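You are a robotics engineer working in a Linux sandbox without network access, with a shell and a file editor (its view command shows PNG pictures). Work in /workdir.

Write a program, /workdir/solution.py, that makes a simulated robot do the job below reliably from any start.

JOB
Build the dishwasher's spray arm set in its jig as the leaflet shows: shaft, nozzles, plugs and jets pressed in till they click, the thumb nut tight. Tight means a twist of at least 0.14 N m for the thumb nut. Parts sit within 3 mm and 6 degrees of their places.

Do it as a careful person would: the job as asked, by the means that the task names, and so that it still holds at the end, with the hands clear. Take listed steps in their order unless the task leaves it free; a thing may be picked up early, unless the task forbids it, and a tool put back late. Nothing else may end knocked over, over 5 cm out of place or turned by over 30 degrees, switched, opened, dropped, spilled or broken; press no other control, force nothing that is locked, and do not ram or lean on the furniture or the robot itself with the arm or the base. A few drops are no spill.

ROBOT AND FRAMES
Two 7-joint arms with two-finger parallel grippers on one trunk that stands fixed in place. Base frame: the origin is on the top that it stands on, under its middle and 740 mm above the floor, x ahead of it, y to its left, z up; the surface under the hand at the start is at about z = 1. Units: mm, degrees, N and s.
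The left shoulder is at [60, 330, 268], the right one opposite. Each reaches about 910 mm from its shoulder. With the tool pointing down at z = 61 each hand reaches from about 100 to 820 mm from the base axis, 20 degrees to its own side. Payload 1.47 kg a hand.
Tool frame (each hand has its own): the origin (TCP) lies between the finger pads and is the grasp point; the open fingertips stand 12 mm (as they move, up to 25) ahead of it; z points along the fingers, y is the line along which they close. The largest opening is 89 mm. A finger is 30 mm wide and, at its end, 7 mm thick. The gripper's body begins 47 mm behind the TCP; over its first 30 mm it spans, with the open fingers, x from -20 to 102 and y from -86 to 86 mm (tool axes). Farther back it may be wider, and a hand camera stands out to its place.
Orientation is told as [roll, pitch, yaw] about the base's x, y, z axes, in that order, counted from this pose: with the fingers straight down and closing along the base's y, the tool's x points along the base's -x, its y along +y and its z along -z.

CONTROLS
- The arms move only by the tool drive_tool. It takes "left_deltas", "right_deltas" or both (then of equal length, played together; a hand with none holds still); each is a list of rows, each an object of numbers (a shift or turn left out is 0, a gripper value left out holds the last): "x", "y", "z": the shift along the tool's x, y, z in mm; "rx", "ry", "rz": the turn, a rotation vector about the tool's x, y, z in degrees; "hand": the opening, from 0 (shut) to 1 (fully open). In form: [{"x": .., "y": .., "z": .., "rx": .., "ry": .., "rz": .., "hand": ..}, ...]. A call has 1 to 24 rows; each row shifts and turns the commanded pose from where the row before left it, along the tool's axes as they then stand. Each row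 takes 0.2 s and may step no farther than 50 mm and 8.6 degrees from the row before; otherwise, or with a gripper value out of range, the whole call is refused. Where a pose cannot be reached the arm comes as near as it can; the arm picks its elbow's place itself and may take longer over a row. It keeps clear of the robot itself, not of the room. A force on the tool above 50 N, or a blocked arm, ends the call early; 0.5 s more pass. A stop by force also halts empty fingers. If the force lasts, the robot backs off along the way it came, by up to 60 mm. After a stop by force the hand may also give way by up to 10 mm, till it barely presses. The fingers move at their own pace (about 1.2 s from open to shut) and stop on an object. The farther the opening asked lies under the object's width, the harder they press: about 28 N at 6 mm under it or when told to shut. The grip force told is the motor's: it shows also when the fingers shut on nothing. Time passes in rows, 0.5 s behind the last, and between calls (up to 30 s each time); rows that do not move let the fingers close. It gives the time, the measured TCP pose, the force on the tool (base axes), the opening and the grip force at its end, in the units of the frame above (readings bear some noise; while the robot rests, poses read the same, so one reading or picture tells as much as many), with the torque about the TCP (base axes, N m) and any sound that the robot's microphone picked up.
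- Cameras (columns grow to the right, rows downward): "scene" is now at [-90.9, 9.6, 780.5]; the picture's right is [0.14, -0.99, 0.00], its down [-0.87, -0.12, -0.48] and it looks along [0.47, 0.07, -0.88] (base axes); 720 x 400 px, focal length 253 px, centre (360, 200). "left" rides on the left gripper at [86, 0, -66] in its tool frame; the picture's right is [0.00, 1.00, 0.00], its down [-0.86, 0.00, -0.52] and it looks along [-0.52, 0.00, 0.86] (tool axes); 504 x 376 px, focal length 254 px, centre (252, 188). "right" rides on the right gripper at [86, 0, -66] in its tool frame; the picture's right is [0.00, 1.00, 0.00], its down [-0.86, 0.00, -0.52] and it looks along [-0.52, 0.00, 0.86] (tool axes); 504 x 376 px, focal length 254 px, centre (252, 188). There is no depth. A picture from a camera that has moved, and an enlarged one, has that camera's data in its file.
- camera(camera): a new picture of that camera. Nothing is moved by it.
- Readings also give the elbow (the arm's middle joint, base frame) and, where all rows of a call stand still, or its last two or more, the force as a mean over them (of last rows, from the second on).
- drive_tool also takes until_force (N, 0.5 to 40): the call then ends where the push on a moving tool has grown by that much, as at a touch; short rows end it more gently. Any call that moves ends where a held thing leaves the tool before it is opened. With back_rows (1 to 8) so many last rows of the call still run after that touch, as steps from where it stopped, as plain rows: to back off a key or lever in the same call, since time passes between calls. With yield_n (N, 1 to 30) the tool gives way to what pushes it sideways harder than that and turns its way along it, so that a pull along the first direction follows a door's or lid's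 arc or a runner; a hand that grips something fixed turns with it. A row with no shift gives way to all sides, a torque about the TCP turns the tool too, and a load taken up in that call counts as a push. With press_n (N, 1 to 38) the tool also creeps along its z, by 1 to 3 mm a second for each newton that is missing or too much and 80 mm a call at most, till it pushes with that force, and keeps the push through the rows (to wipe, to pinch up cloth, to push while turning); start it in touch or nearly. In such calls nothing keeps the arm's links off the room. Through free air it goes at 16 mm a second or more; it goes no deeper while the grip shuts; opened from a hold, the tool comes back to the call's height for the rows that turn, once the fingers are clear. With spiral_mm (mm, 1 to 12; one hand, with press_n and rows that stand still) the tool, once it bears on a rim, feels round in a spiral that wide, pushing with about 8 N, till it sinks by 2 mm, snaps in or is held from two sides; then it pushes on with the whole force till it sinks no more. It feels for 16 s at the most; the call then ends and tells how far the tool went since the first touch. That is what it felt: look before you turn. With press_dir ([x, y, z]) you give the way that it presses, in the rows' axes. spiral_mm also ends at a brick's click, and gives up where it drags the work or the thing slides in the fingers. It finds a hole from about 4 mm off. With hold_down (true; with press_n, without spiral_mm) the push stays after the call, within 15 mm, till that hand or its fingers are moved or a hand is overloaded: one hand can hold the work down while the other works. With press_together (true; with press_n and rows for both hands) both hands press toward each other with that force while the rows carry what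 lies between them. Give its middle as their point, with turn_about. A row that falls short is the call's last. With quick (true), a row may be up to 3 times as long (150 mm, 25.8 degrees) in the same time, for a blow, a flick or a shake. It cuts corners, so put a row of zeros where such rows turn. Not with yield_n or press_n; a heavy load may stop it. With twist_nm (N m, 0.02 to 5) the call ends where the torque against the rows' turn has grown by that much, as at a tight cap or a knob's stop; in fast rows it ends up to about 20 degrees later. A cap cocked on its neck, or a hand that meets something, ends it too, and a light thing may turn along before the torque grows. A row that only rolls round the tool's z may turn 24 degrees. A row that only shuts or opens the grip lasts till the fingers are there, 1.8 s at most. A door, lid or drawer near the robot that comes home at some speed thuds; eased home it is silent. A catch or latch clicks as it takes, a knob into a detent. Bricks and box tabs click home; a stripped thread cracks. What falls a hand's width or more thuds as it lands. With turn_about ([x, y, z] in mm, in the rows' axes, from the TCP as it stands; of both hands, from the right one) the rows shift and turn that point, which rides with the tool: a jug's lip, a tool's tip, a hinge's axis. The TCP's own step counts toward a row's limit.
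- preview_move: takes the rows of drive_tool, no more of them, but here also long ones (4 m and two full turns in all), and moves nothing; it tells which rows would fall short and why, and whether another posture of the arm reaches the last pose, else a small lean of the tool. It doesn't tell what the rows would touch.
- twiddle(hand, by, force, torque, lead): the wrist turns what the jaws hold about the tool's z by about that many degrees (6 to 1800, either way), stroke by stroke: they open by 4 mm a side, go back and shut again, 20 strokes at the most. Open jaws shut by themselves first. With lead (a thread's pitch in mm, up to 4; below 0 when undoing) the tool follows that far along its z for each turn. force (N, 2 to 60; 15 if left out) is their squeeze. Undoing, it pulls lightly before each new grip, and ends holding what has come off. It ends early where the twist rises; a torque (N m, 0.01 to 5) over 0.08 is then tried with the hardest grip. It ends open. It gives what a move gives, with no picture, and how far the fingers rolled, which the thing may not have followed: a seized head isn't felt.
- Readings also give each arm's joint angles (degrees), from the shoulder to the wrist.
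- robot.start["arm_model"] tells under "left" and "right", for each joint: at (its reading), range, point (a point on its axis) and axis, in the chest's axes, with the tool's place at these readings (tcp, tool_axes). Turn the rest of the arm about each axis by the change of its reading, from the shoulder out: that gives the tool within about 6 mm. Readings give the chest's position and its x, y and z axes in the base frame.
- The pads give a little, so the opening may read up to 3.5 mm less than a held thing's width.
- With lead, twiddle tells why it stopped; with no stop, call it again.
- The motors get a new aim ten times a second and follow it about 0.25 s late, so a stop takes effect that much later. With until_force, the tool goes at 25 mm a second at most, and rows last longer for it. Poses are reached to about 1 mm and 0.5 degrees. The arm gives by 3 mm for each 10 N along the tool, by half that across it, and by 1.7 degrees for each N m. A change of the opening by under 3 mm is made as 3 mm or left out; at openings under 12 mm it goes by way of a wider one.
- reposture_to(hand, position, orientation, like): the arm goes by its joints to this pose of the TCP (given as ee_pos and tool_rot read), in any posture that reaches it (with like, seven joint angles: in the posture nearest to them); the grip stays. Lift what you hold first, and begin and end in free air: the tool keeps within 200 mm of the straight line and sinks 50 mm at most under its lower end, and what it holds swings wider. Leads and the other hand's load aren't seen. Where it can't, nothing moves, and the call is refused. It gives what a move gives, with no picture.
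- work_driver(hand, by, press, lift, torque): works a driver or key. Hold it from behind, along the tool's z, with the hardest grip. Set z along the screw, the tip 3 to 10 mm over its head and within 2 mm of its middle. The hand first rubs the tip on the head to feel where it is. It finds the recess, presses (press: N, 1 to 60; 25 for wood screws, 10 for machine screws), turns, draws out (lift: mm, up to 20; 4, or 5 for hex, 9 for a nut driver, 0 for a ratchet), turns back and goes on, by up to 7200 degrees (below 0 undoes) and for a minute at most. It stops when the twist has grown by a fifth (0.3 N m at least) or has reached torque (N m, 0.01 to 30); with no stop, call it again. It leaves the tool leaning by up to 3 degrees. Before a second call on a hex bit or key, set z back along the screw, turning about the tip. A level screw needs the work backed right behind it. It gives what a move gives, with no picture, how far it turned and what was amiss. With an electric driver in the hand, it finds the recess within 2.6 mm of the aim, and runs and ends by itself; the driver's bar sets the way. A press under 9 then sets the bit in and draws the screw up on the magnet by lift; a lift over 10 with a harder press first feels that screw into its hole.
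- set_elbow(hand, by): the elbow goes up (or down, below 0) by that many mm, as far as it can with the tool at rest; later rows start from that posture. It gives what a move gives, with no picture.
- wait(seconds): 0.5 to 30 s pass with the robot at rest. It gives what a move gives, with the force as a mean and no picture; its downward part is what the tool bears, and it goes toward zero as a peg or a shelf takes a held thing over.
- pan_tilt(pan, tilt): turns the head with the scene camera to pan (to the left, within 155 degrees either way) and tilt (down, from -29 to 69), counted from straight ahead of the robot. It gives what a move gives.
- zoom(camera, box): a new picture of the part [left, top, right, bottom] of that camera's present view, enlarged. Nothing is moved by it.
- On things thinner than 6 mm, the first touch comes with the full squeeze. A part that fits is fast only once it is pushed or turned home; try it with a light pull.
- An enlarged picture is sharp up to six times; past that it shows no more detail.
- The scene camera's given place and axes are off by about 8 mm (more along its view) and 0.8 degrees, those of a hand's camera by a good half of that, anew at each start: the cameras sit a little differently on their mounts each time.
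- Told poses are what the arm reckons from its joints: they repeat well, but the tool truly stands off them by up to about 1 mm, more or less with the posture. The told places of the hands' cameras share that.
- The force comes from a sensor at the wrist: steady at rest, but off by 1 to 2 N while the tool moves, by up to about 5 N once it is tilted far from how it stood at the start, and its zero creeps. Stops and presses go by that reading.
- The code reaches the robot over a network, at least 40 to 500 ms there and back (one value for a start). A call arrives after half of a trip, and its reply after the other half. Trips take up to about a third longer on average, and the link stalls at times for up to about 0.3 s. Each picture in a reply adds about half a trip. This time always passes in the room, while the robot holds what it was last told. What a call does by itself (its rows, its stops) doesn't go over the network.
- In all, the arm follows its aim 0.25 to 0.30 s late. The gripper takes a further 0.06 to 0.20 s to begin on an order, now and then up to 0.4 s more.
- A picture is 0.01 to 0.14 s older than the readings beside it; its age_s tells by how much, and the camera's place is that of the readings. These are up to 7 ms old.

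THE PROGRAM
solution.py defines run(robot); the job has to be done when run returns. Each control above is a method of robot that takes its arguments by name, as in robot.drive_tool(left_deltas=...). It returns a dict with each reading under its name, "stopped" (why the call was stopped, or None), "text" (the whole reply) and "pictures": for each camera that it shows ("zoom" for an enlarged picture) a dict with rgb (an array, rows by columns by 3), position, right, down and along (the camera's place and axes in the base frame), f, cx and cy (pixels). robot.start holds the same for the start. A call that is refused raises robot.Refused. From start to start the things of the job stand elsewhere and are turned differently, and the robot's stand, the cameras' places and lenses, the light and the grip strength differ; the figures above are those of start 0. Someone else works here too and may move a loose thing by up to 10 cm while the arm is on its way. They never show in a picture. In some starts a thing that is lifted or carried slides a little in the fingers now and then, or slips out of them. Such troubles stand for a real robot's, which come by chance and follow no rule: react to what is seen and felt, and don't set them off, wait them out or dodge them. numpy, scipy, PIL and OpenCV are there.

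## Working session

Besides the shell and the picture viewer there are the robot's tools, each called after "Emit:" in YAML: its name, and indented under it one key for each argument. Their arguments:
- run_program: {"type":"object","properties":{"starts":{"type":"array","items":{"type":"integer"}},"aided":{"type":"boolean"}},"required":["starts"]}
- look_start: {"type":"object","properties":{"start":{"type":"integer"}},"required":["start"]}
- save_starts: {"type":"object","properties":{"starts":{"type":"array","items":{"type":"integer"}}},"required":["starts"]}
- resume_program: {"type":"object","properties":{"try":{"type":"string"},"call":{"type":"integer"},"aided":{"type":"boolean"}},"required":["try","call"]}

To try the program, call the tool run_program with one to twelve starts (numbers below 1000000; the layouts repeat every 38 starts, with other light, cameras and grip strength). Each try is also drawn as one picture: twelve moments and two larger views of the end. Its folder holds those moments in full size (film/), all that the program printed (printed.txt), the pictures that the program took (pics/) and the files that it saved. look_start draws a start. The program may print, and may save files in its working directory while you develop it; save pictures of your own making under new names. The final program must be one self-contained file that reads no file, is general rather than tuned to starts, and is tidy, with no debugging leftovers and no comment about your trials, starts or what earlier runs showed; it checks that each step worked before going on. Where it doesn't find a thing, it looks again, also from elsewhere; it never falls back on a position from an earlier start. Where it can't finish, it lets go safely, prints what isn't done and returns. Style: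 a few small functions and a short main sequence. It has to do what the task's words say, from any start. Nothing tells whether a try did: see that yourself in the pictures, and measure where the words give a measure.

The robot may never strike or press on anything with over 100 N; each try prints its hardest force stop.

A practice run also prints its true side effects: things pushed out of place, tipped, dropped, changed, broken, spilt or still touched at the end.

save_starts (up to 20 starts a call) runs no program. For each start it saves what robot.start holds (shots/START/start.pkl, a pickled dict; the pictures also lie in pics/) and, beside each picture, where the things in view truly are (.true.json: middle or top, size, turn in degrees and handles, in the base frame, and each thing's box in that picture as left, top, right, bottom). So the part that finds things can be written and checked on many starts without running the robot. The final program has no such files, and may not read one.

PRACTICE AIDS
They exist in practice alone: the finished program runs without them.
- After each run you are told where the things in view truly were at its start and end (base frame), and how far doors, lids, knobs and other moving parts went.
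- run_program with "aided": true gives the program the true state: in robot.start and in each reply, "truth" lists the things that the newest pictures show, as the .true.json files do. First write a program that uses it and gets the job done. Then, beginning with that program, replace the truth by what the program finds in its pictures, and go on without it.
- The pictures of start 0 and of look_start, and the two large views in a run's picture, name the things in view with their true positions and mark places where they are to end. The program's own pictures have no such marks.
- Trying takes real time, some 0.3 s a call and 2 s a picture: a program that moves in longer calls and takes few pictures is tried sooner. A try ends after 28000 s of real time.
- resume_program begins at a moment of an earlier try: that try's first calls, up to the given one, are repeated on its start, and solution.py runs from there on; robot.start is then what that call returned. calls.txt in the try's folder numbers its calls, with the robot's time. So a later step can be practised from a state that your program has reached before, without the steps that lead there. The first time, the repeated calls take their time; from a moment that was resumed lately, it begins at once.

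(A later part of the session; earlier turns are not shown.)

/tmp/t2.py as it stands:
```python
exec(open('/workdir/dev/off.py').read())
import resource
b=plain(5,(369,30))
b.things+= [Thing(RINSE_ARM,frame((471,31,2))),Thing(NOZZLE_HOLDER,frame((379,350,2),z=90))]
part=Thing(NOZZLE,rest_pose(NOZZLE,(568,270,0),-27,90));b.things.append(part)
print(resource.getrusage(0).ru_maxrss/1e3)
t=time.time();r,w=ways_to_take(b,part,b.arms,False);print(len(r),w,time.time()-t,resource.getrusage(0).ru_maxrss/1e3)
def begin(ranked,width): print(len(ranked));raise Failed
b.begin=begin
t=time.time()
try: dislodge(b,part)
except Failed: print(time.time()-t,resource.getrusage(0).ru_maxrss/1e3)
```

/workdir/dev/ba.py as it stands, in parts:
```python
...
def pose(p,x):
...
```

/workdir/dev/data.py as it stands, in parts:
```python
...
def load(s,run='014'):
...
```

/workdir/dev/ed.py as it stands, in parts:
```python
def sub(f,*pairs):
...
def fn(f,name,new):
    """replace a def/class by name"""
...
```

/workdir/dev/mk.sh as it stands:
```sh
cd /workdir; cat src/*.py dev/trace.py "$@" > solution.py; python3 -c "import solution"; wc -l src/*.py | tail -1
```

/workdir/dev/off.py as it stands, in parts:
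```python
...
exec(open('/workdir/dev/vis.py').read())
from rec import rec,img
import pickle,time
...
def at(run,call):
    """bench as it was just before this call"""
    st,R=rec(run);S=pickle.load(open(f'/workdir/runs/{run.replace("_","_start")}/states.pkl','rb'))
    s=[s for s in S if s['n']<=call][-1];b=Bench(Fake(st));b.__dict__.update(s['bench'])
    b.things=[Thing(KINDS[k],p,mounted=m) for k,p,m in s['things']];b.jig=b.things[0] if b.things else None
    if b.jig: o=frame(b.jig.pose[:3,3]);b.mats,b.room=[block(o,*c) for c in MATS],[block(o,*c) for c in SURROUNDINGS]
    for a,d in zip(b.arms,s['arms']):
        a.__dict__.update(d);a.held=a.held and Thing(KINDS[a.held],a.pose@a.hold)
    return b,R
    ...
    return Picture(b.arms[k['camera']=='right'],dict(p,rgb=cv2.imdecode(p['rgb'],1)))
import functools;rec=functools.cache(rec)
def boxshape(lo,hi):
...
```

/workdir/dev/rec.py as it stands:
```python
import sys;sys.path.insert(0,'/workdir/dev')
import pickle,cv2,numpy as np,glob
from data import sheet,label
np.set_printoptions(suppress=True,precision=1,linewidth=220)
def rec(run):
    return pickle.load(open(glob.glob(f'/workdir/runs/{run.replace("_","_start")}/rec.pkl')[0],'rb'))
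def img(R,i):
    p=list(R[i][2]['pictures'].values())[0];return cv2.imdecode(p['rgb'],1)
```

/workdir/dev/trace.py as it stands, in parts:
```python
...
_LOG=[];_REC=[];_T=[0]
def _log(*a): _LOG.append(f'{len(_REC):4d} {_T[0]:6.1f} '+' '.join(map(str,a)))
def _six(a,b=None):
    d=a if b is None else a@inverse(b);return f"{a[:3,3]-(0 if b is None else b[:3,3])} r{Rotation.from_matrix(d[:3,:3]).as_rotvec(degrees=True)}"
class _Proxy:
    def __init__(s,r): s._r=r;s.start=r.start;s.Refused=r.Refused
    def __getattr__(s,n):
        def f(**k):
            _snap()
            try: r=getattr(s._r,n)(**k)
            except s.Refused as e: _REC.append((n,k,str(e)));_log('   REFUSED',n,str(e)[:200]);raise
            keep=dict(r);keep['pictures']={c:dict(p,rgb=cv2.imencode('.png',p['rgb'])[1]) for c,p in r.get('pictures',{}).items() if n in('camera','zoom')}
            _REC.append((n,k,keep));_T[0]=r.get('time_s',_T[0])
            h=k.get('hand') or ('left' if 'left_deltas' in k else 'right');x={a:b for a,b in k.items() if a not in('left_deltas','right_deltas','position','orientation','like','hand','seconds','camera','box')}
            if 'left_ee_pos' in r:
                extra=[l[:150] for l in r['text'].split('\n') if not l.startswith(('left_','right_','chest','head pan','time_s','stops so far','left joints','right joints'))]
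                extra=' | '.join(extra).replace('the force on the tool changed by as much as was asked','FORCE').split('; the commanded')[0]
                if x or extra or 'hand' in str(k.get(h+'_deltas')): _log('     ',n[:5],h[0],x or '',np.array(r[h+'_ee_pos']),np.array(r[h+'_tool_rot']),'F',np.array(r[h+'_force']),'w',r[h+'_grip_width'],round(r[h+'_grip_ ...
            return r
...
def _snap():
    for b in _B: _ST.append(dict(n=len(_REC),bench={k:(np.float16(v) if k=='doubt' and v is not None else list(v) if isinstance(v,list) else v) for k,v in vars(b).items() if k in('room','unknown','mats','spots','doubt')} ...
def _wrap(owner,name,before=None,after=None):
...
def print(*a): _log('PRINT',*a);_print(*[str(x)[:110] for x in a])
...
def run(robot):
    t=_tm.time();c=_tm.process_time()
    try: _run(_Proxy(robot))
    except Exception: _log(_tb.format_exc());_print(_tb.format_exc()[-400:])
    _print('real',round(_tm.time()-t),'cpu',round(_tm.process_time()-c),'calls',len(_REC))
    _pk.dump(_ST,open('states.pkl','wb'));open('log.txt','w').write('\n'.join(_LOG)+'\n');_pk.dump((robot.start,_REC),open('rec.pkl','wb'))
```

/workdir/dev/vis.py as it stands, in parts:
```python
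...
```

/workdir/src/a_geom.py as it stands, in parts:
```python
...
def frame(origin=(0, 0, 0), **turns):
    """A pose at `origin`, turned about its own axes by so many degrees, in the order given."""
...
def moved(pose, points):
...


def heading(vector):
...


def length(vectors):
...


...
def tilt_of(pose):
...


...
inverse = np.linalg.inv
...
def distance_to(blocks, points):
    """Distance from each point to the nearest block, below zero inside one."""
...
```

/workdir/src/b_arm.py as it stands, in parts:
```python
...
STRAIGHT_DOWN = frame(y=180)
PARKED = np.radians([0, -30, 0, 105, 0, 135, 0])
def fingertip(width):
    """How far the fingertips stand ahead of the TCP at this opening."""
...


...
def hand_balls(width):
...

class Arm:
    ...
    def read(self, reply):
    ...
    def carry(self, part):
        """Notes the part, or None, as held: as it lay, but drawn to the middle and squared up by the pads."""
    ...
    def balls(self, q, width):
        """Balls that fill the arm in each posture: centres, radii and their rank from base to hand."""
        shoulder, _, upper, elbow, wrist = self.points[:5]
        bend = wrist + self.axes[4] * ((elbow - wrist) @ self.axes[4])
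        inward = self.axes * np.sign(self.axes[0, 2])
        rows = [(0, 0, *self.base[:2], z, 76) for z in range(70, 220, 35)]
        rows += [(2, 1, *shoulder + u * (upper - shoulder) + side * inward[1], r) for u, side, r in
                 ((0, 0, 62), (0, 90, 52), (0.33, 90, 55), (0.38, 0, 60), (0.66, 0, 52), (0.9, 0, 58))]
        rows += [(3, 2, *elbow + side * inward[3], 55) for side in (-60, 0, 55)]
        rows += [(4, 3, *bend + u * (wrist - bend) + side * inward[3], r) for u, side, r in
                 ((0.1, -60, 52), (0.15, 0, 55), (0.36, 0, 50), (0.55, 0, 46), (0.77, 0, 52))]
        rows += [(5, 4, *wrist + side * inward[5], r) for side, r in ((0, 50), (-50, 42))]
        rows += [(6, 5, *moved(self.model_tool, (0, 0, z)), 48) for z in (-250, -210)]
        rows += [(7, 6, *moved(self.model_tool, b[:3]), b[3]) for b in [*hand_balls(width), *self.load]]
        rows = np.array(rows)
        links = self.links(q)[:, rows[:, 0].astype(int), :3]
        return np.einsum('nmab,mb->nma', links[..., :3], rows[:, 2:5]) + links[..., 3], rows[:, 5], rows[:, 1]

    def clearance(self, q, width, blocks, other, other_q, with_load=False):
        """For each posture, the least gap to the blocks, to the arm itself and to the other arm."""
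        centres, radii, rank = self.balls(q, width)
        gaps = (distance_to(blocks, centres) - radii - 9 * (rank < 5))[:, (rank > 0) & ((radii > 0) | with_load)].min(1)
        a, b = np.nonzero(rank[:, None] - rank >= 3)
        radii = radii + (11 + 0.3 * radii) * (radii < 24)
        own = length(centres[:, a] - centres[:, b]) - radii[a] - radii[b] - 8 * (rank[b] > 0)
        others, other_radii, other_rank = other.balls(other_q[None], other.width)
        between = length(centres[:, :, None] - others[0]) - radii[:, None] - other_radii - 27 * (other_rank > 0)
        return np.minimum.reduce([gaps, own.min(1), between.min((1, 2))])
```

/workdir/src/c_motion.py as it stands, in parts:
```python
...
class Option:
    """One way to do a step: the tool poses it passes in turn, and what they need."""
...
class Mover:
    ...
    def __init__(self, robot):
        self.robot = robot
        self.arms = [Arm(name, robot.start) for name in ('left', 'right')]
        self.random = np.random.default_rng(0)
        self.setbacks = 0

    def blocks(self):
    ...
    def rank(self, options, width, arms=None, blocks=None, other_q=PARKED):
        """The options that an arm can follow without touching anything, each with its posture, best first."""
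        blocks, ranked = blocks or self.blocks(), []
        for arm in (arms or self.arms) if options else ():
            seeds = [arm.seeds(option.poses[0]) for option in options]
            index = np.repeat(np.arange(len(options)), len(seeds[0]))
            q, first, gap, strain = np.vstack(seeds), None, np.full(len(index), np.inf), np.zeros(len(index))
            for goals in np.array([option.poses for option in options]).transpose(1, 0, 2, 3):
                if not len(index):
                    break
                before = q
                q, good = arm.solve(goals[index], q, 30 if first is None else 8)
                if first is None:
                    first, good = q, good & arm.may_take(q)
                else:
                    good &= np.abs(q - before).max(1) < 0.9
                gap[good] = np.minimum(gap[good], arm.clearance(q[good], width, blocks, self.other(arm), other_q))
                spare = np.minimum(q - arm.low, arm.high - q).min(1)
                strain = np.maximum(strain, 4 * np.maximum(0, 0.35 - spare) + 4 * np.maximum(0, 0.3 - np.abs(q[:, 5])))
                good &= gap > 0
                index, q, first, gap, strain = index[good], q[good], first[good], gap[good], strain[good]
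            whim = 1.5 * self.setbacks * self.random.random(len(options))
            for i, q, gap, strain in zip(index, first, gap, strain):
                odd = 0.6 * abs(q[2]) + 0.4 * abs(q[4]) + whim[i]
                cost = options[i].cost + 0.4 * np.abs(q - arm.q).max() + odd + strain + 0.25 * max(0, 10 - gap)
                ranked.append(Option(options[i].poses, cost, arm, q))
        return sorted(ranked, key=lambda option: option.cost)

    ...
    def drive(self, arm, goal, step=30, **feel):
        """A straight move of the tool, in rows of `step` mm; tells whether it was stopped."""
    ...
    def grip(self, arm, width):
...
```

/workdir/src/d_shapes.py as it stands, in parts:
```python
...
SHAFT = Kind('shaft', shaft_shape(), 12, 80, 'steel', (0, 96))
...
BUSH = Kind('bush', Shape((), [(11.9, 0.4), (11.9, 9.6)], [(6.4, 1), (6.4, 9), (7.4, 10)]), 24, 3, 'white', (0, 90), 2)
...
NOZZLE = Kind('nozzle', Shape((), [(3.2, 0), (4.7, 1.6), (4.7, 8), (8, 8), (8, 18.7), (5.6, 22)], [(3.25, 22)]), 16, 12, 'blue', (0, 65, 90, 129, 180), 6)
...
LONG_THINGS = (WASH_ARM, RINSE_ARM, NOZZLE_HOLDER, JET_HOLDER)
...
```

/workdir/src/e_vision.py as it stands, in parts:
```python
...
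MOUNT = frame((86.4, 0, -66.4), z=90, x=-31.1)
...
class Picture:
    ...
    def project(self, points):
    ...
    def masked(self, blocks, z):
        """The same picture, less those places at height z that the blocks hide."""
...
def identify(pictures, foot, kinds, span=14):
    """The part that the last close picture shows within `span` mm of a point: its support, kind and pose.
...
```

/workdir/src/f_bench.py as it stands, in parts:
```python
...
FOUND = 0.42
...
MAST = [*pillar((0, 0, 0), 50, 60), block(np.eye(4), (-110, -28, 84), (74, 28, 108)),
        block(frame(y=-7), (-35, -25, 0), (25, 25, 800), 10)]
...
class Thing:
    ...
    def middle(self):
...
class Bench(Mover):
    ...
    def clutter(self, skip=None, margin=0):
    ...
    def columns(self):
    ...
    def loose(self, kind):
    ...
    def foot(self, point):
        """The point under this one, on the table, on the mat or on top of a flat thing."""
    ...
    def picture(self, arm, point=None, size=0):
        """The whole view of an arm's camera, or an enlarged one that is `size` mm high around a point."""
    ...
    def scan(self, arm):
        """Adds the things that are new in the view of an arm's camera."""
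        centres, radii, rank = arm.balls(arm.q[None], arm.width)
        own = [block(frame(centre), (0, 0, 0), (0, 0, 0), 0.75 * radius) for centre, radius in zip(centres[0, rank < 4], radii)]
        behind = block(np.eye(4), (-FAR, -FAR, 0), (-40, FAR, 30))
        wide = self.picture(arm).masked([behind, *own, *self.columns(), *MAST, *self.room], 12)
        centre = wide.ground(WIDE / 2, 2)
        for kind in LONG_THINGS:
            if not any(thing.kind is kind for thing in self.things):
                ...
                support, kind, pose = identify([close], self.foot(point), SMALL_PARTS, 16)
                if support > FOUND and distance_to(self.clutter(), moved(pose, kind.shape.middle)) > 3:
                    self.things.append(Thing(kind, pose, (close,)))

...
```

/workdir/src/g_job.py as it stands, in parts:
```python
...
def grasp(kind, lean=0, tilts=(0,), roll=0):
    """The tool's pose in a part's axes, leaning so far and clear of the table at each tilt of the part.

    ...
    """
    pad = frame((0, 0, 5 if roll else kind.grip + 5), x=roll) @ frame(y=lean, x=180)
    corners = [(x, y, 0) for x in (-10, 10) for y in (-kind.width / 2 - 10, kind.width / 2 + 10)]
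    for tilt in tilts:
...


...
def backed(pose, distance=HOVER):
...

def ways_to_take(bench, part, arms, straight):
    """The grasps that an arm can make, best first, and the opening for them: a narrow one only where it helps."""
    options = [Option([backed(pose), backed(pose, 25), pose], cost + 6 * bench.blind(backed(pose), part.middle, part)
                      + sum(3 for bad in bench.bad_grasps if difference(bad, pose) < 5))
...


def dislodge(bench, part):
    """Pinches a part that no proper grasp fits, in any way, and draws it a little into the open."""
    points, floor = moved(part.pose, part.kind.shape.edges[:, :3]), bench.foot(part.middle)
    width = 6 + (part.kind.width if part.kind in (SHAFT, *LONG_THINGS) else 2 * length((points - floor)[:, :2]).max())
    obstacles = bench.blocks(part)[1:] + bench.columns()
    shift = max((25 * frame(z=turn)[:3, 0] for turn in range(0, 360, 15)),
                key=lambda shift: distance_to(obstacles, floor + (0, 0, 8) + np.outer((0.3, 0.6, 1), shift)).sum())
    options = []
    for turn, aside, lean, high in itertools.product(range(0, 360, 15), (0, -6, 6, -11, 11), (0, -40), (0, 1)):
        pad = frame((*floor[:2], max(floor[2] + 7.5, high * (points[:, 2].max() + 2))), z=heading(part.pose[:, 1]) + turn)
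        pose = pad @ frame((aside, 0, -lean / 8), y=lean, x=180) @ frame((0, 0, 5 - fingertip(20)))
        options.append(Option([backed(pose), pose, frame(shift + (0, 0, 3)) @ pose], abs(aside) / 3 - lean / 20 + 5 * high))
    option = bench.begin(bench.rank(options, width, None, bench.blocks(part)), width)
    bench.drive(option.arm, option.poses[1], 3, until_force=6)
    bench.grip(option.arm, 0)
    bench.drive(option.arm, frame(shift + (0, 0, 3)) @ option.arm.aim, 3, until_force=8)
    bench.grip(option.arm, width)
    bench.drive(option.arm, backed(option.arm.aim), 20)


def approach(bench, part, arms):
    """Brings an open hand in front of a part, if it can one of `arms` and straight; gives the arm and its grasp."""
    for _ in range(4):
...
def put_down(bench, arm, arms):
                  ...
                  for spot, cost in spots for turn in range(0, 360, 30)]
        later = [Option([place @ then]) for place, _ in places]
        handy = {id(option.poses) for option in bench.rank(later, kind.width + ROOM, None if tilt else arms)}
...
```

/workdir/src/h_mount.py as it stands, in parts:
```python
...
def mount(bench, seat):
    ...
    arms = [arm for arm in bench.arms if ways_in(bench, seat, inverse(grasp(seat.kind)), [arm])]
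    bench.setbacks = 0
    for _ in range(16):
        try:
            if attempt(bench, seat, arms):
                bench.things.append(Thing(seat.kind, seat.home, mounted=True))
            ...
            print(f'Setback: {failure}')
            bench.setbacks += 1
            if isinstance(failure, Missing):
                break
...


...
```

```bash
cd /workdir && cat > /tmp/t6.py <<'EOF'
exec(open('/workdir/dev/off.py').read())
import re
from scipy.optimize import least_squares
def tool(direction,r,z,lean,w): return frame(z=direction)@frame((r,0,z),z=0 if lean>0 else 180)@frame(y=lean,x=180)@frame((0,0,-fingertip(w)))
D=[]
for l in open('/workdir/runs/030_start15/out.txt'):
    p=l.split()
    for w,z,r in re.findall(r'w(\d+)z(\d+):(\d+)',l): D.append((tool(int(p[1]),int(r),int(z),int(p[2]),int(w)),int(w)))
D.append((frame((168.9-60,2.5,45.5),z=179.9,y=-33)@STRAIGHT_DOWN,28.5))
def res(x):
    out=[]
    for T,w in D:
        B=hand_balls(w);r=B[:,3]+(11+.3*B[:,3])*(B[:,3]<24)
        out.append((length(moved(T,B[:,:3])-(x[0],0,x[1]))-r-x[2]).min())
    return np.array(out)
print(res((0,70,76)).round(0))
s=least_squares(res,(10,70,70));print(s.x,s.fun.round(0))
EOF
python3 /tmp/t6.py; ls dev; grep -l "meet the robot" runs/0*/log.txt runs/0*/printed.txt runs/0*/*.txt 2>/dev/null | sort -u
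```

```text
[ -7.  -6.  -3.  -2.  -2.  -0.  -4.   2.  -6.  -4.  -3.  -2.  -1.  -0.   2.   3.  -0.   1.   1.   4.   2.   3.   2.   4.   0.   3.   2.   4.   2.   4.   3.   4.  -7.  -5.  -3.  -2.  -2.  -0.   2.   3.  -7.  -2.  -5.
   0.  -3.   2.  -0.   4. -10.  -2.  -7.  -1.  -5.   1.  -1.   4. -16.  -4. -13.  -1. -11.   1.  -7.   3.  -0.   1.   1.   3.   2.   3.   2.   4.   0.   2.   1.   3.   2.   3.   2.   4.  -1.   4.  -0.   5.   0.   5.
   1.   5.  -4.   4.  -3.   5.  -2.   5.  -1.   5. -10.   3.  -9.   4.  -8.   4.  -6.   3.   4.]
[19.2 74.  62.6] [-4. -2. -2. -1. -1. -0. -1.  0. -1.  3.  0.  2.  1.  2.  1.  3. -4. -2. -2. -1. -1. -1. -3. -1. -1.  2.  0.  2.  0.  2.  1.  3. -2.  2.  0.  2. -0.  2.  0.  3.  1.  5.  1.  4.  1.  4.  1.  4. -2.  4. -2.  3. -2.  3.
 -0.  3. -7.  3. -7.  3. -7.  3. -6.  2. -4. -2. -2. -2. -1. -1. -3. -1. -1.  1. -1.  1.  0.  2. -0.  2. -0.  3. -0.  3.  0.  3.  1.  3. -3.  3. -3.  3. -2.  2.  0.  3. -8.  2. -8.  2. -7.  2. -5.  2.  2.]
aims.py
alltruth.py
ba.pkl
ba.py
base0.py
cal.pkl
data.py
ed.py
evalaim.py
evalfalse.py
evalhold.py
evalid.py
evalseek.py
fake.py
kin0.py
lg.sh
man0.py
meas.py
mk.sh
off.py
plates.pkl
presses.py
rec.py
sb.sh
st0.py
survey0.py
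survey1.py
trace.py
truth.py
vis.py
runs/007_start0/printed.txt
runs/017_start13/log.txt
runs/017_start18/log.txt
runs/017_start4/log.txt
runs/022_start0/log.txt
runs/023_start13/log.txt
runs/029_start13/log.txt
```

```bash
cd /workdir && cat >> /tmp/t6.py <<'EOF'
print('--- single ball per finger')
def res2(x):
    out=[]
    for T,w in D:
        P=np.array([(x[5]*a,s*(w/2+x[3]),fingertip(w)-x[4]) for s in (-1,1) for a in (-1,1)])
        out.append((length(moved(T,P)-(x[0],x[6],x[1]))-x[2]).min())
    return np.array(out)
for x0 in ((10,50,90,5,15,0.1,0),(10,70,90,5,30,8,0),(0,100,110,5,5,8,0)):
    s=least_squares(res2,x0,loss='soft_l1');print(s.x,np.abs(s.fun).mean())
print(s.fun.round(0))
def res3(x):
    out=[]
    for T,w in D:
        B=hand_balls(w);r=B[:,3]+(x[3]+.3*B[:,3])*(B[:,3]<24)
        out.append((length(moved(T,B[:,:3])-(x[0],0,x[1]))-r-x[2]).min())
    return np.array(out)
for x in ((14,72,66,11),(16,70,65,11),(18,74,65,11),(15,70,66,11)):
    r=res3(x);print(x,r.min().round(1),r.max().round(1),r[-1].round(1),r[:-1][::2].round(0))
EOF
python3 /tmp/t6.py | sed -n '/---/,$p'; grep -h "meet the robot" runs/017_start*/log.txt runs/022_start0/log.txt runs/023_start13/log.txt | sed 's/  */ /g' | cut -c1-220
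```

```text
--- single ball per finger
[23.7 87.4 96.2  2.7  9.3  0.   4. ] 1.4336620116935703
[23.  87.4 96.8  2.8  9.3 -0.   3.6] 1.4261103116040323
[ 15.8 101.8 111.9   2.9   9.2   0.    0.2] 1.4326253659359491
[ 2. -2.  2. -2.  2. -2.  2. -2.  0. -1.  1. -1.  1. -1.  1. -1.  2. -2.  2. -1.  2. -2.  5. -2.  1. -1.  1. -1.  1. -1.  1. -1. -0. -2.  1. -1.  0. -1.  0. -1.  0.  2.  0.  1.  1.  1.  0.  1. -1.  1. -1.  1. -1.  1.
 -0.  1. -5.  0. -5.  1. -5.  1. -4. -0.  2. -2.  2. -2.  2. -2.  5. -2.  1. -1.  1. -1.  1. -1.  0. -2.  0.  1.  0.  1.  1.  1.  1.  0. -1.  2. -1.  2. -1.  1. -0.  0. -5.  0. -5.  1. -4.  1. -4. -1. -2.]
(14, 72, 66, 11) -10.3 3.8 2.1 [ -5.  -2.  -1.  -1.  -2.  -1.   0.   1.  -3.  -1.  -1.  -1.  -1.   1.   1.   1.  -3.  -1.  -1.   1.  -2.  -2.  -1.   0.  -5.  -4.  -3.  -1. -10. -10.  -9.  -7.  -3.  -1.  -1.  -1.  -1.   0.   1.   0.  -1.  -1.  -0.
   1.  -4.  -3.  -2.  -1.  -9.  -9.  -8.  -6.]
(16, 70, 65, 11) -11.2 2.3 0.4 [ -5.  -3.  -2.  -1.  -3.  -2.  -1.   0.  -4.  -3.  -2.  -2.  -2.  -1.  -1.  -0.  -4.  -2.  -2.  -1.  -3.  -3.  -2.  -1.  -6.  -5.  -5.  -3. -11. -11. -10.  -8.  -4.  -3.  -2.  -2.  -2.  -1.  -1.  -1.  -3.  -3.  -2.
  -0.  -5.  -5.  -4.  -2. -11. -11. -10.  -7.]
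(18, 74, 65, 11) -9.8 2.9 0.6 [ -5.  -3.  -2.  -2.  -3.  -1.  -1.  -0.  -5.  -3.  -3.  -4.  -3.  -1.  -1.  -1.  -3.  -1.  -2.  -1.  -1.  -1.  -1.  -0.  -4.  -4.  -3.  -2.  -9.  -9.  -9.  -7.  -5.  -3.  -3.  -4.  -3.  -2.  -1.  -1.  -2.  -2.  -1.
  -0.  -4.  -4.  -3.  -1. -10.  -9.  -8.  -6.]
(15, 70, 66, 11) -11.9 2.1 0.3 [ -6.  -3.  -3.  -2.  -4.  -2.  -1.  -0.  -4.  -3.  -2.  -2.  -3.  -1.  -1.  -0.  -5.  -2.  -2.  -1.  -4.  -3.  -3.  -2.  -6.  -6.  -5.  -3. -12. -11. -11.  -9.  -4.  -3.  -2.  -2.  -3.  -2.  -1.  -1.  -3.  -3.  -2.
  -1.  -6.  -5.  -4.  -3. -12. -11. -10.  -8.]
 187 387.6 drive r {'until_force': 8} [201.6 282. 47.4] [ -0.2 -0.2 -104.9] F [ 0. 0. -0.3] w 34.7 right hand out of reach, approached as far as the arm can: row 9 (row 9: the arm would meet the robot's body; short by 4.
 268 531.0 drive r {'until_force': 8} [167.7 333.1 56.2] [ -0.1 -24.3 -179.8] F [0. 0. 0.2] w 28.5 right hand out of reach, approached as far as the arm can: row 6 (row 6: the arm would meet the robot's body; short by 5.
 165 391.9 drive l [122.8 426.6 62.9] [ -0.1 0. -75.1] F [-0.1 0.2 0.4] w 20.8 left hand out of reach, approached as far as the arm can: row 3 (row 3: the arm would meet the robot's body; short by 9.0 mm and 0.0 degrees)
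 242 486.8 drive l {'until_force': 8} [172.3 418.4 47.4] [ 0.1 0.2 -59.8] F [0.9 0.8 0.3] w 29.6 left hand out of reach, approached as far as the arm can: row 9 (row 9: the arm would meet the robot's body; short by 5.0 m
 7 11.9 left 22 -24 row 15: the arm would meet the robot's body; short by 5.0 mm and 0.0 degrees; no clear posture reaches the last pose from here)
 8 11.9 left 22 -38 row 16: the arm would meet the robot's body; short by 6.0 mm and 0.0 degrees; no clear posture reaches the last pose from here)
 9 11.9 left 22 -52 row 16: the arm would meet the robot's body; short by 3.0 mm and 0.0 degrees; no clear posture reaches the last pose from here)
 10 11.9 left 22 -65 row 17: the arm would meet the robot's body; short by 4.0 mm and 0.0 degrees; no clear posture reaches the last pose from here)
 16 20.4 left 40 -24 row 15: the arm would meet the robot's body; short by 3.0 mm and 0.0 degrees; no clear posture reaches the last pose from here)
 17 20.4 left 40 -38 row 16: the arm would meet the robot's body; short by 3.0 mm and 0.0 degrees; no clear posture reaches the last pose from here)
 18 20.4 left 40 -52 row 17: the arm would meet the robot's body; short by 6.0 mm and 0.0 degrees; no clear posture reaches the last pose from here)
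 19 20.4 left 40 -65 row 18: the arm would meet the robot's body; short by 6.0 mm and 0.0 degrees; no clear posture reaches the last pose from here)
 24 30.2 right 22 -12 row 13: the arm would meet the robot's body; short by 4.0 mm and 0.0 degrees; no clear posture reaches the last pose from here)
 25 30.2 right 22 -24 row 15: the arm would meet the robot's body; short by 3.0 mm and 0.0 degrees; no clear posture reaches the last pose from here)
 26 30.2 right 22 -38 row 16: the arm would meet the robot's body; short by 4.0 mm and 0.0 degrees; no clear posture reaches the last pose from here)
 27 30.2 right 22 -52 row 17: the arm would meet the robot's body; short by 7.0 mm and 0.0 degrees; no clear posture reaches the last pose from here)
 28 30.2 right 22 -65 row 17: the arm would meet the robot's body; short by 5.0 mm and 0.0 degrees; no clear posture reaches the last pose from here)
 33 40.6 right 40 -12 row 13: the arm would meet the robot's body; short by 4.0 mm and 0.0 degrees; no clear posture reaches the last pose from here)
 34 40.6 right 40 -24 row 16: the arm would meet the robot's body; short by 6.0 mm and 0.0 degrees; no clear posture reaches the last pose from here)
 35 40.6 right 40 -38 row 17: the arm would meet the robot's body; short by 7.0 mm and 0.0 degrees; no clear posture reaches the last pose from here)
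 36 40.6 right 40 -52 row 17: the arm would meet the robot's body; short by 5.0 mm and 0.0 degrees; no clear posture reaches the last pose from here)
 37 40.6 right 40 -65 row 18: the arm would meet the robot's body; short by 6.0 mm and 0.0 degrees; no clear posture reaches the last pose from here)
 243 456.3 drive r {'until_force': 8} [167.6 332.7 55.3] [ 0.3 -24.5 179.9] F [0.1 0.3 0.1] w 28.8 0 right hand out of reach, approached as far as the arm can: row 6 (row 6: the arm would meet the robot's body; short by 
 351 646.5 drive r {'until_force': 8} [167.7 332.8 58.4] [ 0. -24.2 -180. ] F [ 0.4 -0.1 -0.2] w 29.6 0 right hand out of reach, approached as far as the arm can: row 5 (row 5: the arm would meet the robot's body; short 
 367 674.9 drive r {'until_force': 8} [167. 332.5 56.7] [ 0. -24.2 180. ] F [ 0.1 0.3 -0.1] w 29.6 0 right hand out of reach, approached as far as the arm can: row 6 (row 6: the arm would meet the robot's body; short by 
 382 704.3 drive r {'until_force': 8} [167.7 332.3 54.5] [ -0.1 -24.2 179.9] F [ 0. 0.3 -0.2] w 29.6 0 right hand out of reach, approached as far as the arm can: row 5 (row 5: the arm would meet the robot's body; short b
 397 732.1 drive r {'until_force': 8} [167.8 332.6 56. ] [ 0. -24.5 180. ] F [ 0.2 -0.1 0.3] w 29.6 0 right hand out of reach, approached as far as the arm can: row 6 (row 6: the arm would meet the robot's body; short by
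 413 758.9 drive r {'until_force': 8} [167.2 332.8 57.9] [ 0.1 -24.1 -179.6] F [ 0.1 0. -0.1] w 29.6 0 right hand out of reach, approached as far as the arm can: row 6 (row 6: the arm would meet the robot's body; short b
 429 787.6 drive r {'until_force': 8} [167.2 332.6 55.8] [ 0. -24.2 179.8] F [0. 0.3 0.2] w 29.6 0 right hand out of reach, approached as far as the arm can: row 6 (row 6: the arm would meet the robot's body; short by 5.
 445 818.5 drive r {'until_force': 8} [167.5 332.4 55.7] [ -0.3 -23.9 -179.9] F [-0.1 -0.1 0.3] w 29.6 0 right hand out of reach, approached as far as the arm can: row 6 (row 6: the arm would meet the robot's body; short
```

```bash
cd /workdir && cat dev/rec.py dev/evalfalse.py; timeout 550 python3 dev/evalfalse.py 029 2>&1 | tail -60 | cut -c1-150
```

```text
import sys;sys.path.insert(0,'/workdir/dev')
import pickle,cv2,numpy as np,glob
from data import sheet,label
np.set_printoptions(suppress=True,precision=1,linewidth=220)
def rec(run):
    return pickle.load(open(glob.glob(f'/workdir/runs/{run.replace("_","_start")}/rec.pkl')[0],'rb'))
def img(R,i):
    p=list(R[i][2]['pictures'].values())[0];return cv2.imdecode(p['rgb'],1)
__name__='x'
exec(open('/workdir/dev/evalhold.py').read())
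import collections
T=collections.defaultdict(list);ims=[]
for f in sorted(glob.glob(f'/workdir/runs/{sys.argv[1]}*/states.pkl')):
    run=f.split('/')[-2].replace('start','');S=pickle.load(open(f,'rb'));st,R=rec(run)
    for s0,s1 in zip(S,S[1:]):
        i=s0['n']
        if R[i][0]=='zoom' and len(s1['things'])==len(s0['things'])+1 and not s1['things'][-1][2]:
            name,pose,_=s1['things'][-1];k=KINDS[name];t=truth(R,i,name,moved(pose,(0,0,k.shape.height/2)))
            ok=t is not None and length(np.array(t['centre'])-moved(pose,(0,0,k.shape.height/2)))<15
            p=pic(run,i);s=fit(k.shape,pose,[p],(3,3,0,1,1,8),1.5)[1]*(1 if k in STEMMED else .82 if abs(pose[2,2])>.9 else .68)
            if ok or s>.6: T[name].append(round(float(s),2))
            if not ok and s<.6: ims.append(label(draw(p,[(k.shape,pose)],1,crop=(moved(pose,k.shape.middle),200)),f'{run} {i} {name} {s:.2f}'))
for k,v in T.items(): print(k,len(v),sorted(v)[:8])
print(len(ims));sheet(ims[:28],7)
nozzle 70 [0.41, 0.53, 0.6, 0.64, 0.64, 0.64, 0.67, 0.71]
jet 50 [0.43, 0.44, 0.46, 0.51, 0.51, 0.54, 0.55, 0.56]
shaft 11 [0.53, 0.57, 0.58, 0.59, 0.59, 0.6, 0.61, 0.63]
plug 23 [0.58, 0.59, 0.68, 0.72, 0.72, 0.73, 0.74, 0.76]
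bush 42 [0.55, 0.56, 0.58, 0.58, 0.6, 0.6, 0.6, 0.61]
sleeve 11 [0.6, 0.63, 0.64, 0.66, 0.68, 0.68, 0.69, 0.69]
seal ring 12 [0.6, 0.61, 0.64, 0.64, 0.64, 0.65, 0.65, 0.66]
thumb nut 9 [0.53, 0.55, 0.61, 0.62, 0.62, 0.62, 0.63, 0.65]
41
```

View /tmp/m.png

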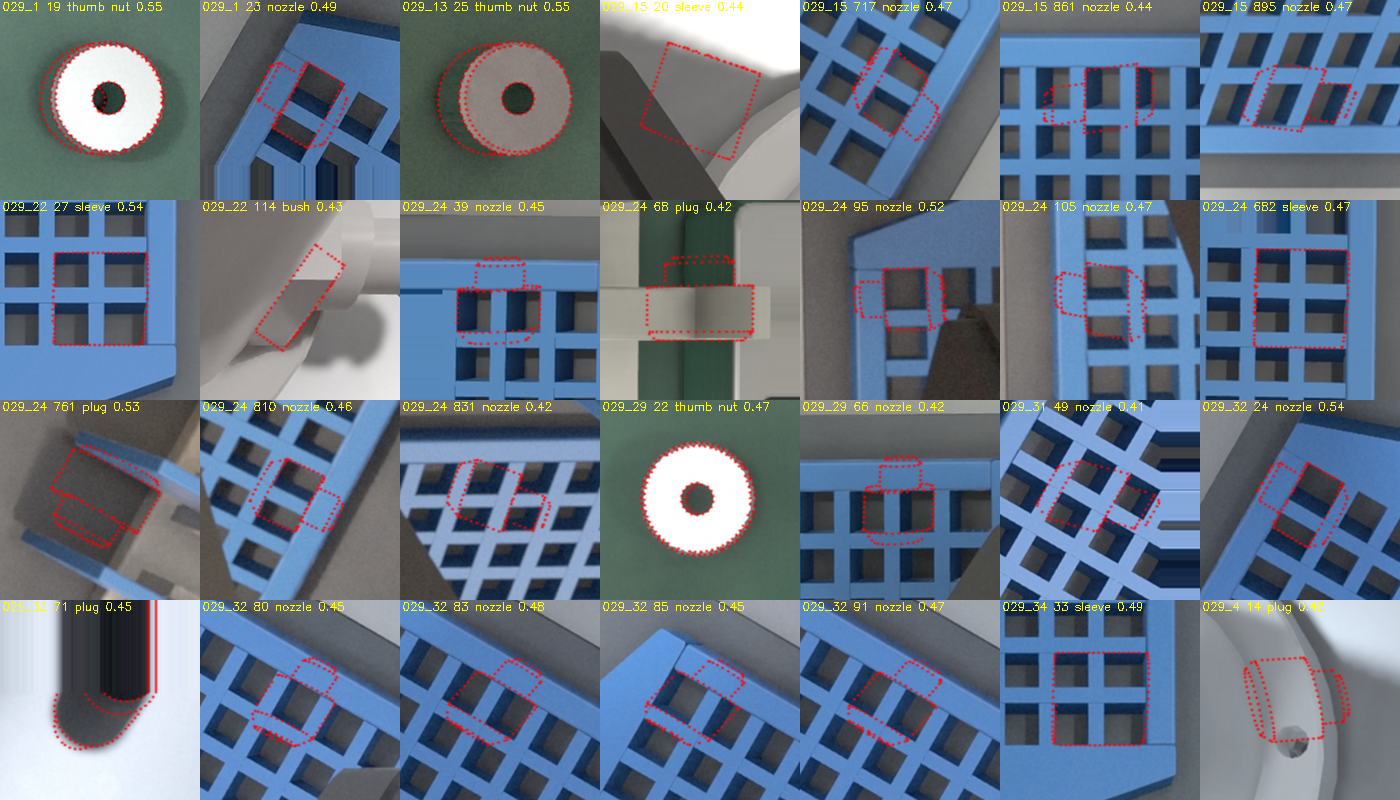

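```bash
cd /workdir && cat > /tmp/t7.py <<'EOF'
exec(open('/workdir/dev/off.py').read())
import json
d=json.load(open('/workdir/runs/029_start5/pics/457_zoom.json'))
T=frame(d['position']);T[:3,:3]=np.transpose([d['right'],d['down'],d['along']]);tool=T@inverse(MOUNT)
g=backed(tool,-55);print(tool[:3,3],tool[:3,2],tool[:3,0],180-tilt_of(tool))
for z in (8,18.7): print(moved(inverse(g@frame((0,0,25))),(579,287,z)))
d['rgb']=cv2.imread('/workdir/runs/029_start5/pics/457_zoom.png')[...,::-1].copy();d['width']=30;d['tool']=tool
p=P(d);print(p.project(np.array([579,287,11.])));s,k,pose=identify([p],np.array([579,287,0.]),[NOZZLE]);print(s,pose[:3,3],tilt_of(pose))
EOF
python3 /tmp/t7.py
```

```text
[604.3 330.   72.3] [-0.3 -0.6 -0.8] [ 0.4  0.7 -0.6] 39.96790233770287
[ 3.  -0.5  1.4]
[-3.8 -0.5 -6.8]
[251.9 173.1]
0.5443028284864923 [577.1 284.9  22. ] 179.64503171417763
```

```bash
cd /workdir && cat > /tmp/e.py <<'EOF'
import sys;sys.path.insert(0,'/workdir/dev')
from ed import *
sub('b_','''        rows = [(0, 0, *self.base[:2], z, 76) for z in range(70, 220, 35)]
''','''        rows = [(0, 0, *self.base + (x, 0, z), r) for x, z, r in ((15, 70, 66), (0, 105, 76), (0, 140, 76), (0, 175, 76), (0, 210, 76))]
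''','''        centres, radii, rank = self.balls(q, width)
        gaps = (dist''','''        if len(q) > 300:
            return np.hstack([self.clearance(half, width, blocks, other, other_q, with_load) for half in np.array_split(q, 2)])
        centres, radii, rank = self.balls(q, width)
        gaps = (dist''')
sub('f_','''        wide = self.picture(arm).masked([behind, *own, *self.columns(), *MAST, *self.room], 12)
''','''        fixed = [behind, *self.columns(), *MAST, *self.room]
        wide = self.picture(arm).masked(own + fixed, 10)
''','''                if support > FOUND and distance_to(self.clutter(), moved(pose, kind.shape.middle)) > 3:
''','''                if support > FOUND and distance_to(fixed + self.clutter(), moved(pose, kind.shape.middle)) > 3:
''')
sub('g_','''    pad = frame((0, 0, 5 if roll else kind.grip + 5), x=roll) @ frame(y=lean, x=180)
''','''    pad = frame((0, 0, 5 if roll else kind.grip + (2 if tilts[0] else 5)), x=roll) @ frame(y=lean, x=180)
''','''    options = [Option([backed(pose), backed(pose, 25), pose], cost + 6''','''    options = [Option(run_up(pose), cost + 6''',
'''def ways_to_take(''','''def run_up(pose):
    return [backed(pose), backed(pose, 25), pose]


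def ways_to_take(''','''Option([place @ then])''','''Option(run_up(place @ then))''')
fn('g_','dislodge','''def dislodge(bench, part):
    """Pinches a part that no proper grasp fits, in any way, and lifts it a little way into the open."""
    points, floor = moved(part.pose, part.kind.shape.edges[:, :3]), bench.foot(part.middle)
    width = 6 + (part.kind.width if part.kind in (SHAFT, *LONG_THINGS) else 2 * length((points - floor)[:, :2]).max())
    obstacles = bench.blocks(part)[1:] + bench.columns()
    shift = frame(max((way * frame(z=turn)[:3, 0] for way in (25, 50, 80) for turn in range(0, 360, 15)),
                      key=lambda shift: min(50, distance_to(obstacles, points + shift).min()) - 0.15 * length(shift)))
    options = []
    for turn, aside, lean, high in itertools.product(range(0, 360, 15), (0, -6, 6, -11, 11), (0, -40), (0, 1)):
        pad = frame((*floor[:2], max(floor[2] + 7.5, high * (points[:, 2].max() + 2))), z=heading(part.pose[:, 1]) + turn)
        pose = pad @ frame((aside, 0, -lean / 8), y=lean, x=180) @ frame((0, 0, 5 - fingertip(20)))
        options.append(Option([backed(pose), pose, backed(pose, 30), shift @ backed(pose, 30), shift @ pose],
                              abs(aside) / 3 - lean / 20 + 5 * high + 2 * (turn % 90 > 0)))
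    option = bench.begin(bench.rank(options, width, None, bench.blocks(part)), width)
    bench.drive(option.arm, option.poses[1], 3, until_force=6)
    bench.grip(option.arm, 0)
    for pose in option.poses[2:]:
        if bench.drive(option.arm, pose, 2, until_force=6):
            break
    bench.grip(option.arm, width)
    bench.drive(option.arm, backed(option.arm.aim, 30), 20)
''')
sub('c_','self.setbacks = 0','self.whim = 0','whim = 1.5 * self.setbacks * self.random','whim = self.whim * self.random')
sub('h_','''    bench.setbacks = 0
    for _ in range(16):
        try:
''','''    for tries in range(16):
        bench.whim = 1.5 * max(0, tries - 2)
        try:
''','''            bench.setbacks += 1
''','')
# trace: stream to disk
sub('/workdir/dev/trace.py',"""def _log(*a): _LOG.append(f'{len(_REC):4d} {_T[0]:6.1f} '+' '.join(map(str,a)))
""","""def _log(*a):
    with open('log.txt','a') as f: f.write(f'{len(_REC):4d} {_T[0]:6.1f} '+' '.join(map(str,a))+'\\n')
def _put(name,x):
    with open(name,'ab') as f: _pk.dump(x,f)
""","_REC.append((n,k,str(e)));","_REC.append((n,k,str(e)));_put('rec.pkl',_REC[-1]);",
"_REC.append((n,k,keep));","_put('rec.pkl',(n,k,keep));_REC.append((n,k,dict(keep,pictures=0,truth=0,text=0)));",
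"_ST.append(dict(","_put('states.pkl',dict(",
"    t=_tm.time();c=_tm.process_time()\n","    t=_tm.time();c=_tm.process_time();_put('rec.pkl',robot.start)\n",
"'calls',len(_REC))","'MB',__import__('resource').getrusage(0).ru_maxrss//1000)",
"""    _pk.dump(_ST,open('states.pkl','wb'));open('log.txt','w').write('\\n'.join(_LOG)+'\\n');_pk.dump((robot.start,_REC),open('rec.pkl','wb'))
""","")
sub('/workdir/dev/rec.py',"""def rec(run):
    return pickle.load(open(glob.glob(f'/workdir/runs/{run.replace("_","_start")}/rec.pkl')[0],'rb'))
""","""def stream(run,name):
    f=open(f'/workdir/runs/{run.replace("_","_start")}/{name}','rb');out=[]
    try:
        while True: out.append(pickle.load(f))
    except (EOFError,pickle.UnpicklingError): return out
def rec(run):
    s=stream(run,'rec.pkl');return s[0] if isinstance(s[0],tuple) else (s[0],s[1:])
def states(run):
    s=stream(run,'states.pkl');return s[0] if isinstance(s[0],list) else s
""")
sub('/workdir/dev/off.py','from rec import rec,img','from rec import rec,img,states',"""S=pickle.load(open(f'/workdir/runs/{run.replace("_","_start")}/states.pkl','rb'))""","S=states(run)","rec=functools.cache(rec)","rec=functools.lru_cache(2)(rec);states=functools.lru_cache(2)(states)")
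sub('/workdir/dev/evalfalse.py',"S=pickle.load(open(f,'rb'))","S=states(run)")
EOF
python3 /tmp/e.py && sh dev/mk.sh && python3 /tmp/t2.py && cat > /tmp/t8.py <<'EOF'
exec(open('/workdir/dev/off.py').read())
def show(b,part):
    t=time.time()
    for straight in (True,False):
        r,w=ways_to_take(b,part,b.arms,straight)
        if r: break
    print('  ',part.kind.name,part.middle.round(),'tilt',round(tilt_of(part.pose)),'straight',straight,len(r),w,[(o.arm.name,round(float(o.cost),1),round(tilt_of(o.poses[0]))) for o in r[:12:4]],round(time.time()-t,1))
for run,c,k in (('029_15',643,BUSH),('029_13',295,NOZZLE),('029_9',234,BUSH)):
    b,R=at(run,c)
    for a in b.arms: a.q=PARKED.copy();a.aim=a.pose=a.tool(a.q[None])[0];a.carry(None)
    show(b,min(b.loose(k),key=lambda t:t.middle[0]))
EOF
python3 /tmp/t8.py; df -h /workdir | tail -1; du -sh runs
```

```text
 1564 total
86.9
70 30 0.3994441032409668 120.292
3034
6.255427122116089 147.136
   bush [ 106. -260.    5.] tilt 0 straight False 31 38 [('left', 5.8, 147), ('right', 6.0, 147), ('right', 6.6, 147)] 3.3
   nozzle [148. 333.  11.] tilt 0 straight False 0 23.0 [] 4.0
   bush [67. 27.  5.] tilt 0 straight False 141 38 [('right', 4.4, 156), ('right', 4.5, 156), ('right', 4.6, 156)] 5.2
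/dev/vda        252G  5.8G   76G   8% /
4.2G	runs
```

```bash
cd /workdir && grep -A4 "refresh.*nozzle\[1[45]. 33" runs/029_start13/log.txt | sed 's/  */ /g' | cut -c1-150; cat > /tmp/t9.py <<'EOF'
exec(open('/tmp/t6.py').read().split("def res(x)")[0])
for p,rot,w in (((201.6,282,47.4),(0,0,-104.9),34.7),((167.7,333.1,56.2),(0,-24.3,180),28.5),((122.8,426.6,62.9),(0,0,-75.1),20.8),((172.3,418.4,47.4),(0,0,-59.8),29.6)):
    D.append((frame(np.array(p)-(60,330,0),z=rot[2],y=rot[1])@STRAIGHT_DOWN,w))
def res(x):
    out=[]
    for T,w in D:
        B=hand_balls(w);r=B[:,3]+(11+.3*B[:,3])*(B[:,3]<24)
        out.append(min((length(moved(T,B[:,:3])-(a,0,b))-r-c).min() for a,b,c in (x,(0,105,76),(0,140,76),(0,175,76))))
    return np.array(out)
for x in ((15,70,66),(19,74,63),(16,80,70),(16,85,75),(18,90,78),(16,100,88)):
    r=res(x);g=[]
    for k,p,lean in ((NOZZLE,(88,3),33),(NOZZLE,(88,3),-52),(NOZZLE,(88,3),-64),(BUSH,(46,69),33),(BUSH,(46,69),-52)):
        T=frame((*p,0),z=heading(p)+180*(lean<0))@grasp(k,lean);D0=D;D=[(T,k.width+14)];g.append(res(x)[0].round(1));D=D0
    print(x,'z12',r[:-5:2].min().round(),np.median(r[:-5:2]).round(1),r[:-5:2].max().round(),'z22',r[1:-5:2].min().round(),r[1:-5:2].max().round(),r[-5:],np.array(g))
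for k,p,lean in ((NOZZLE,(88,3),33),(NOZZLE,(88,3),-52),(NOZZLE,(88,3),-64),(BUSH,(46,69),33),(BUSH,(46,69),-52)):
  for dz in (0,-3):
    T=frame((*p,dz),z=heading(p)+180*(lean<0))@grasp(k,lean)
    print(k.name,lean,dz,[(length(moved(T,(0,w/2+2.9,fingertip(w)-9.2))-(15.8,0,101.8))-111.9).round(1) for w in (k.width,k.width+14)])
EOF
python3 /tmp/t9.py
```

```text
 297 513.6 refresh right True nozzle[151 333 11]t0 [ 2.8 -0.1 0. ]
 299 517.9 drive r {'until_force': 8} [168.9 332.5 45.5] [ 0.1 -33. 179.9] F [-0.1 0.2 0.1] w 28.5 0 right hand out of reach, approached as far as the
 300 518.9 drive r [168.8 332.6 45.5] [ 0. -33. 179.9] F [-0.1 0.2 0.3] w 23.7 0 
 301 520.0 PRINT Setback: the fingers missed the nozzle
 304 526.9 drive l [212.1 330.1 460.2] [ -0.1 -30.1 -179.8] F [-0.2 0.2 -0.6] w 29.6 0 
--
 429 738.0 refresh right True nozzle[150 333 11]t0 [2. 0.5 0. ]
 431 742.8 drive r {'until_force': 8} [164.4 332.4 34.6] [ -0.1 -24.1 -179.7] F [-0.1 0.1 -0.1] w 29.6 0 
 432 744.2 drive r [165.6 332.5 35. ] [ -0.1 -24.1 -179.7] F [0.1 0. 0.1] w 15.7 28 
 433 745.6 PUTDOWN right nozzle 24
 437 760.0 drive r {'until_force': 3} [197.5 110.8 36.9] [ 0.1 -23.9 -119.7] F [ 0. -0.1 0.4] w 15.7 28 stopped in row 21 (right hand): FORCE
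(15, 70, 66) z12 -21.0 -3.2 -0.0 z22 -9.0 2.0 [  0.3  -5.5  -2.1 -19.1  -6.1] [-2.8 -1.3 -0.5 -1.2 -0. ]
(19, 74, 63) z12 -21.0 -2.0 1.0 z22 -9.0 4.0 [  1.7  -6.7  -1.4 -19.1  -6.3] [-2.   0.9  1.5  0.9 -0. ]
(16, 80, 70) z12 -21.0 -4.0 -1.0 z22 -9.0 2.0 [  0.1 -11.5  -4.4 -19.1 -11.8] [-3.9 -0.1  0.4 -1.5 -0. ]
(16, 85, 75) z12 -21.0 -6.4 -2.0 z22 -13.0 -1.0 [ -3.2 -16.6  -8.3 -21.1 -16.9] [-6.6 -1.8 -1.4 -4.3 -0. ]
(18, 90, 78) z12 -23.0 -8.5 -3.0 z22 -18.0 -1.0 [ -6.2 -21.3 -11.8 -25.2 -21.1] [-8.9 -2.8 -2.5 -6.7 -0.3]
(16, 100, 88) z12 -37.0 -14.1 -6.0 z22 -26.0 -4.0 [-10.2 -28.4 -16.7 -35.4 -28.7] [-13.1 -12.1  -4.1 -11.  -10.6]
nozzle 33 0 [np.float64(-1.1), np.float64(-0.3)]
nozzle 33 -3 [np.float64(1.1), np.float64(1.9)]
nozzle -52 0 [np.float64(0.4), np.float64(1.3)]
nozzle -52 -3 [np.float64(2.6), np.float64(3.5)]
nozzle -64 0 [np.float64(1.2), np.float64(2.2)]
nozzle -64 -3 [np.float64(3.4), np.float64(4.4)]
bush 33 0 [np.float64(3.4), np.float64(3.5)]
bush 33 -3 [np.float64(5.7), np.float64(5.8)]
bush -52 0 [np.float64(6.4), np.float64(8.3)]
bush -52 -3 [np.float64(8.5), np.float64(10.4)]
```

```bash
cd /workdir && python3 - <<'EOF'
import sys;sys.path.insert(0,'/workdir/dev')
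from ed import *
sub('g_','(2 if tilts[0] else 5)','(2 if lean else 5)')
sub('b_','(15, 70, 66)','(16, 71, 65)')
EOF
sh dev/mk.sh; python3 /tmp/t8.py
```

```text
 1564 total
   bush [ 106. -260.    5.] tilt 0 straight False 43 38 [('left', 5.6, 147), ('right', 5.8, 147), ('right', 6.1, 147)] 3.6
   nozzle [148. 333.  11.] tilt 0 straight False 8 30 [('right', 6.5, 156), ('right', 6.8, 156)] 3.9
   bush [67. 27.  5.] tilt 0 straight False 141 38 [('right', 4.4, 156), ('right', 4.5, 156), ('right', 4.6, 156)] 5.0
```

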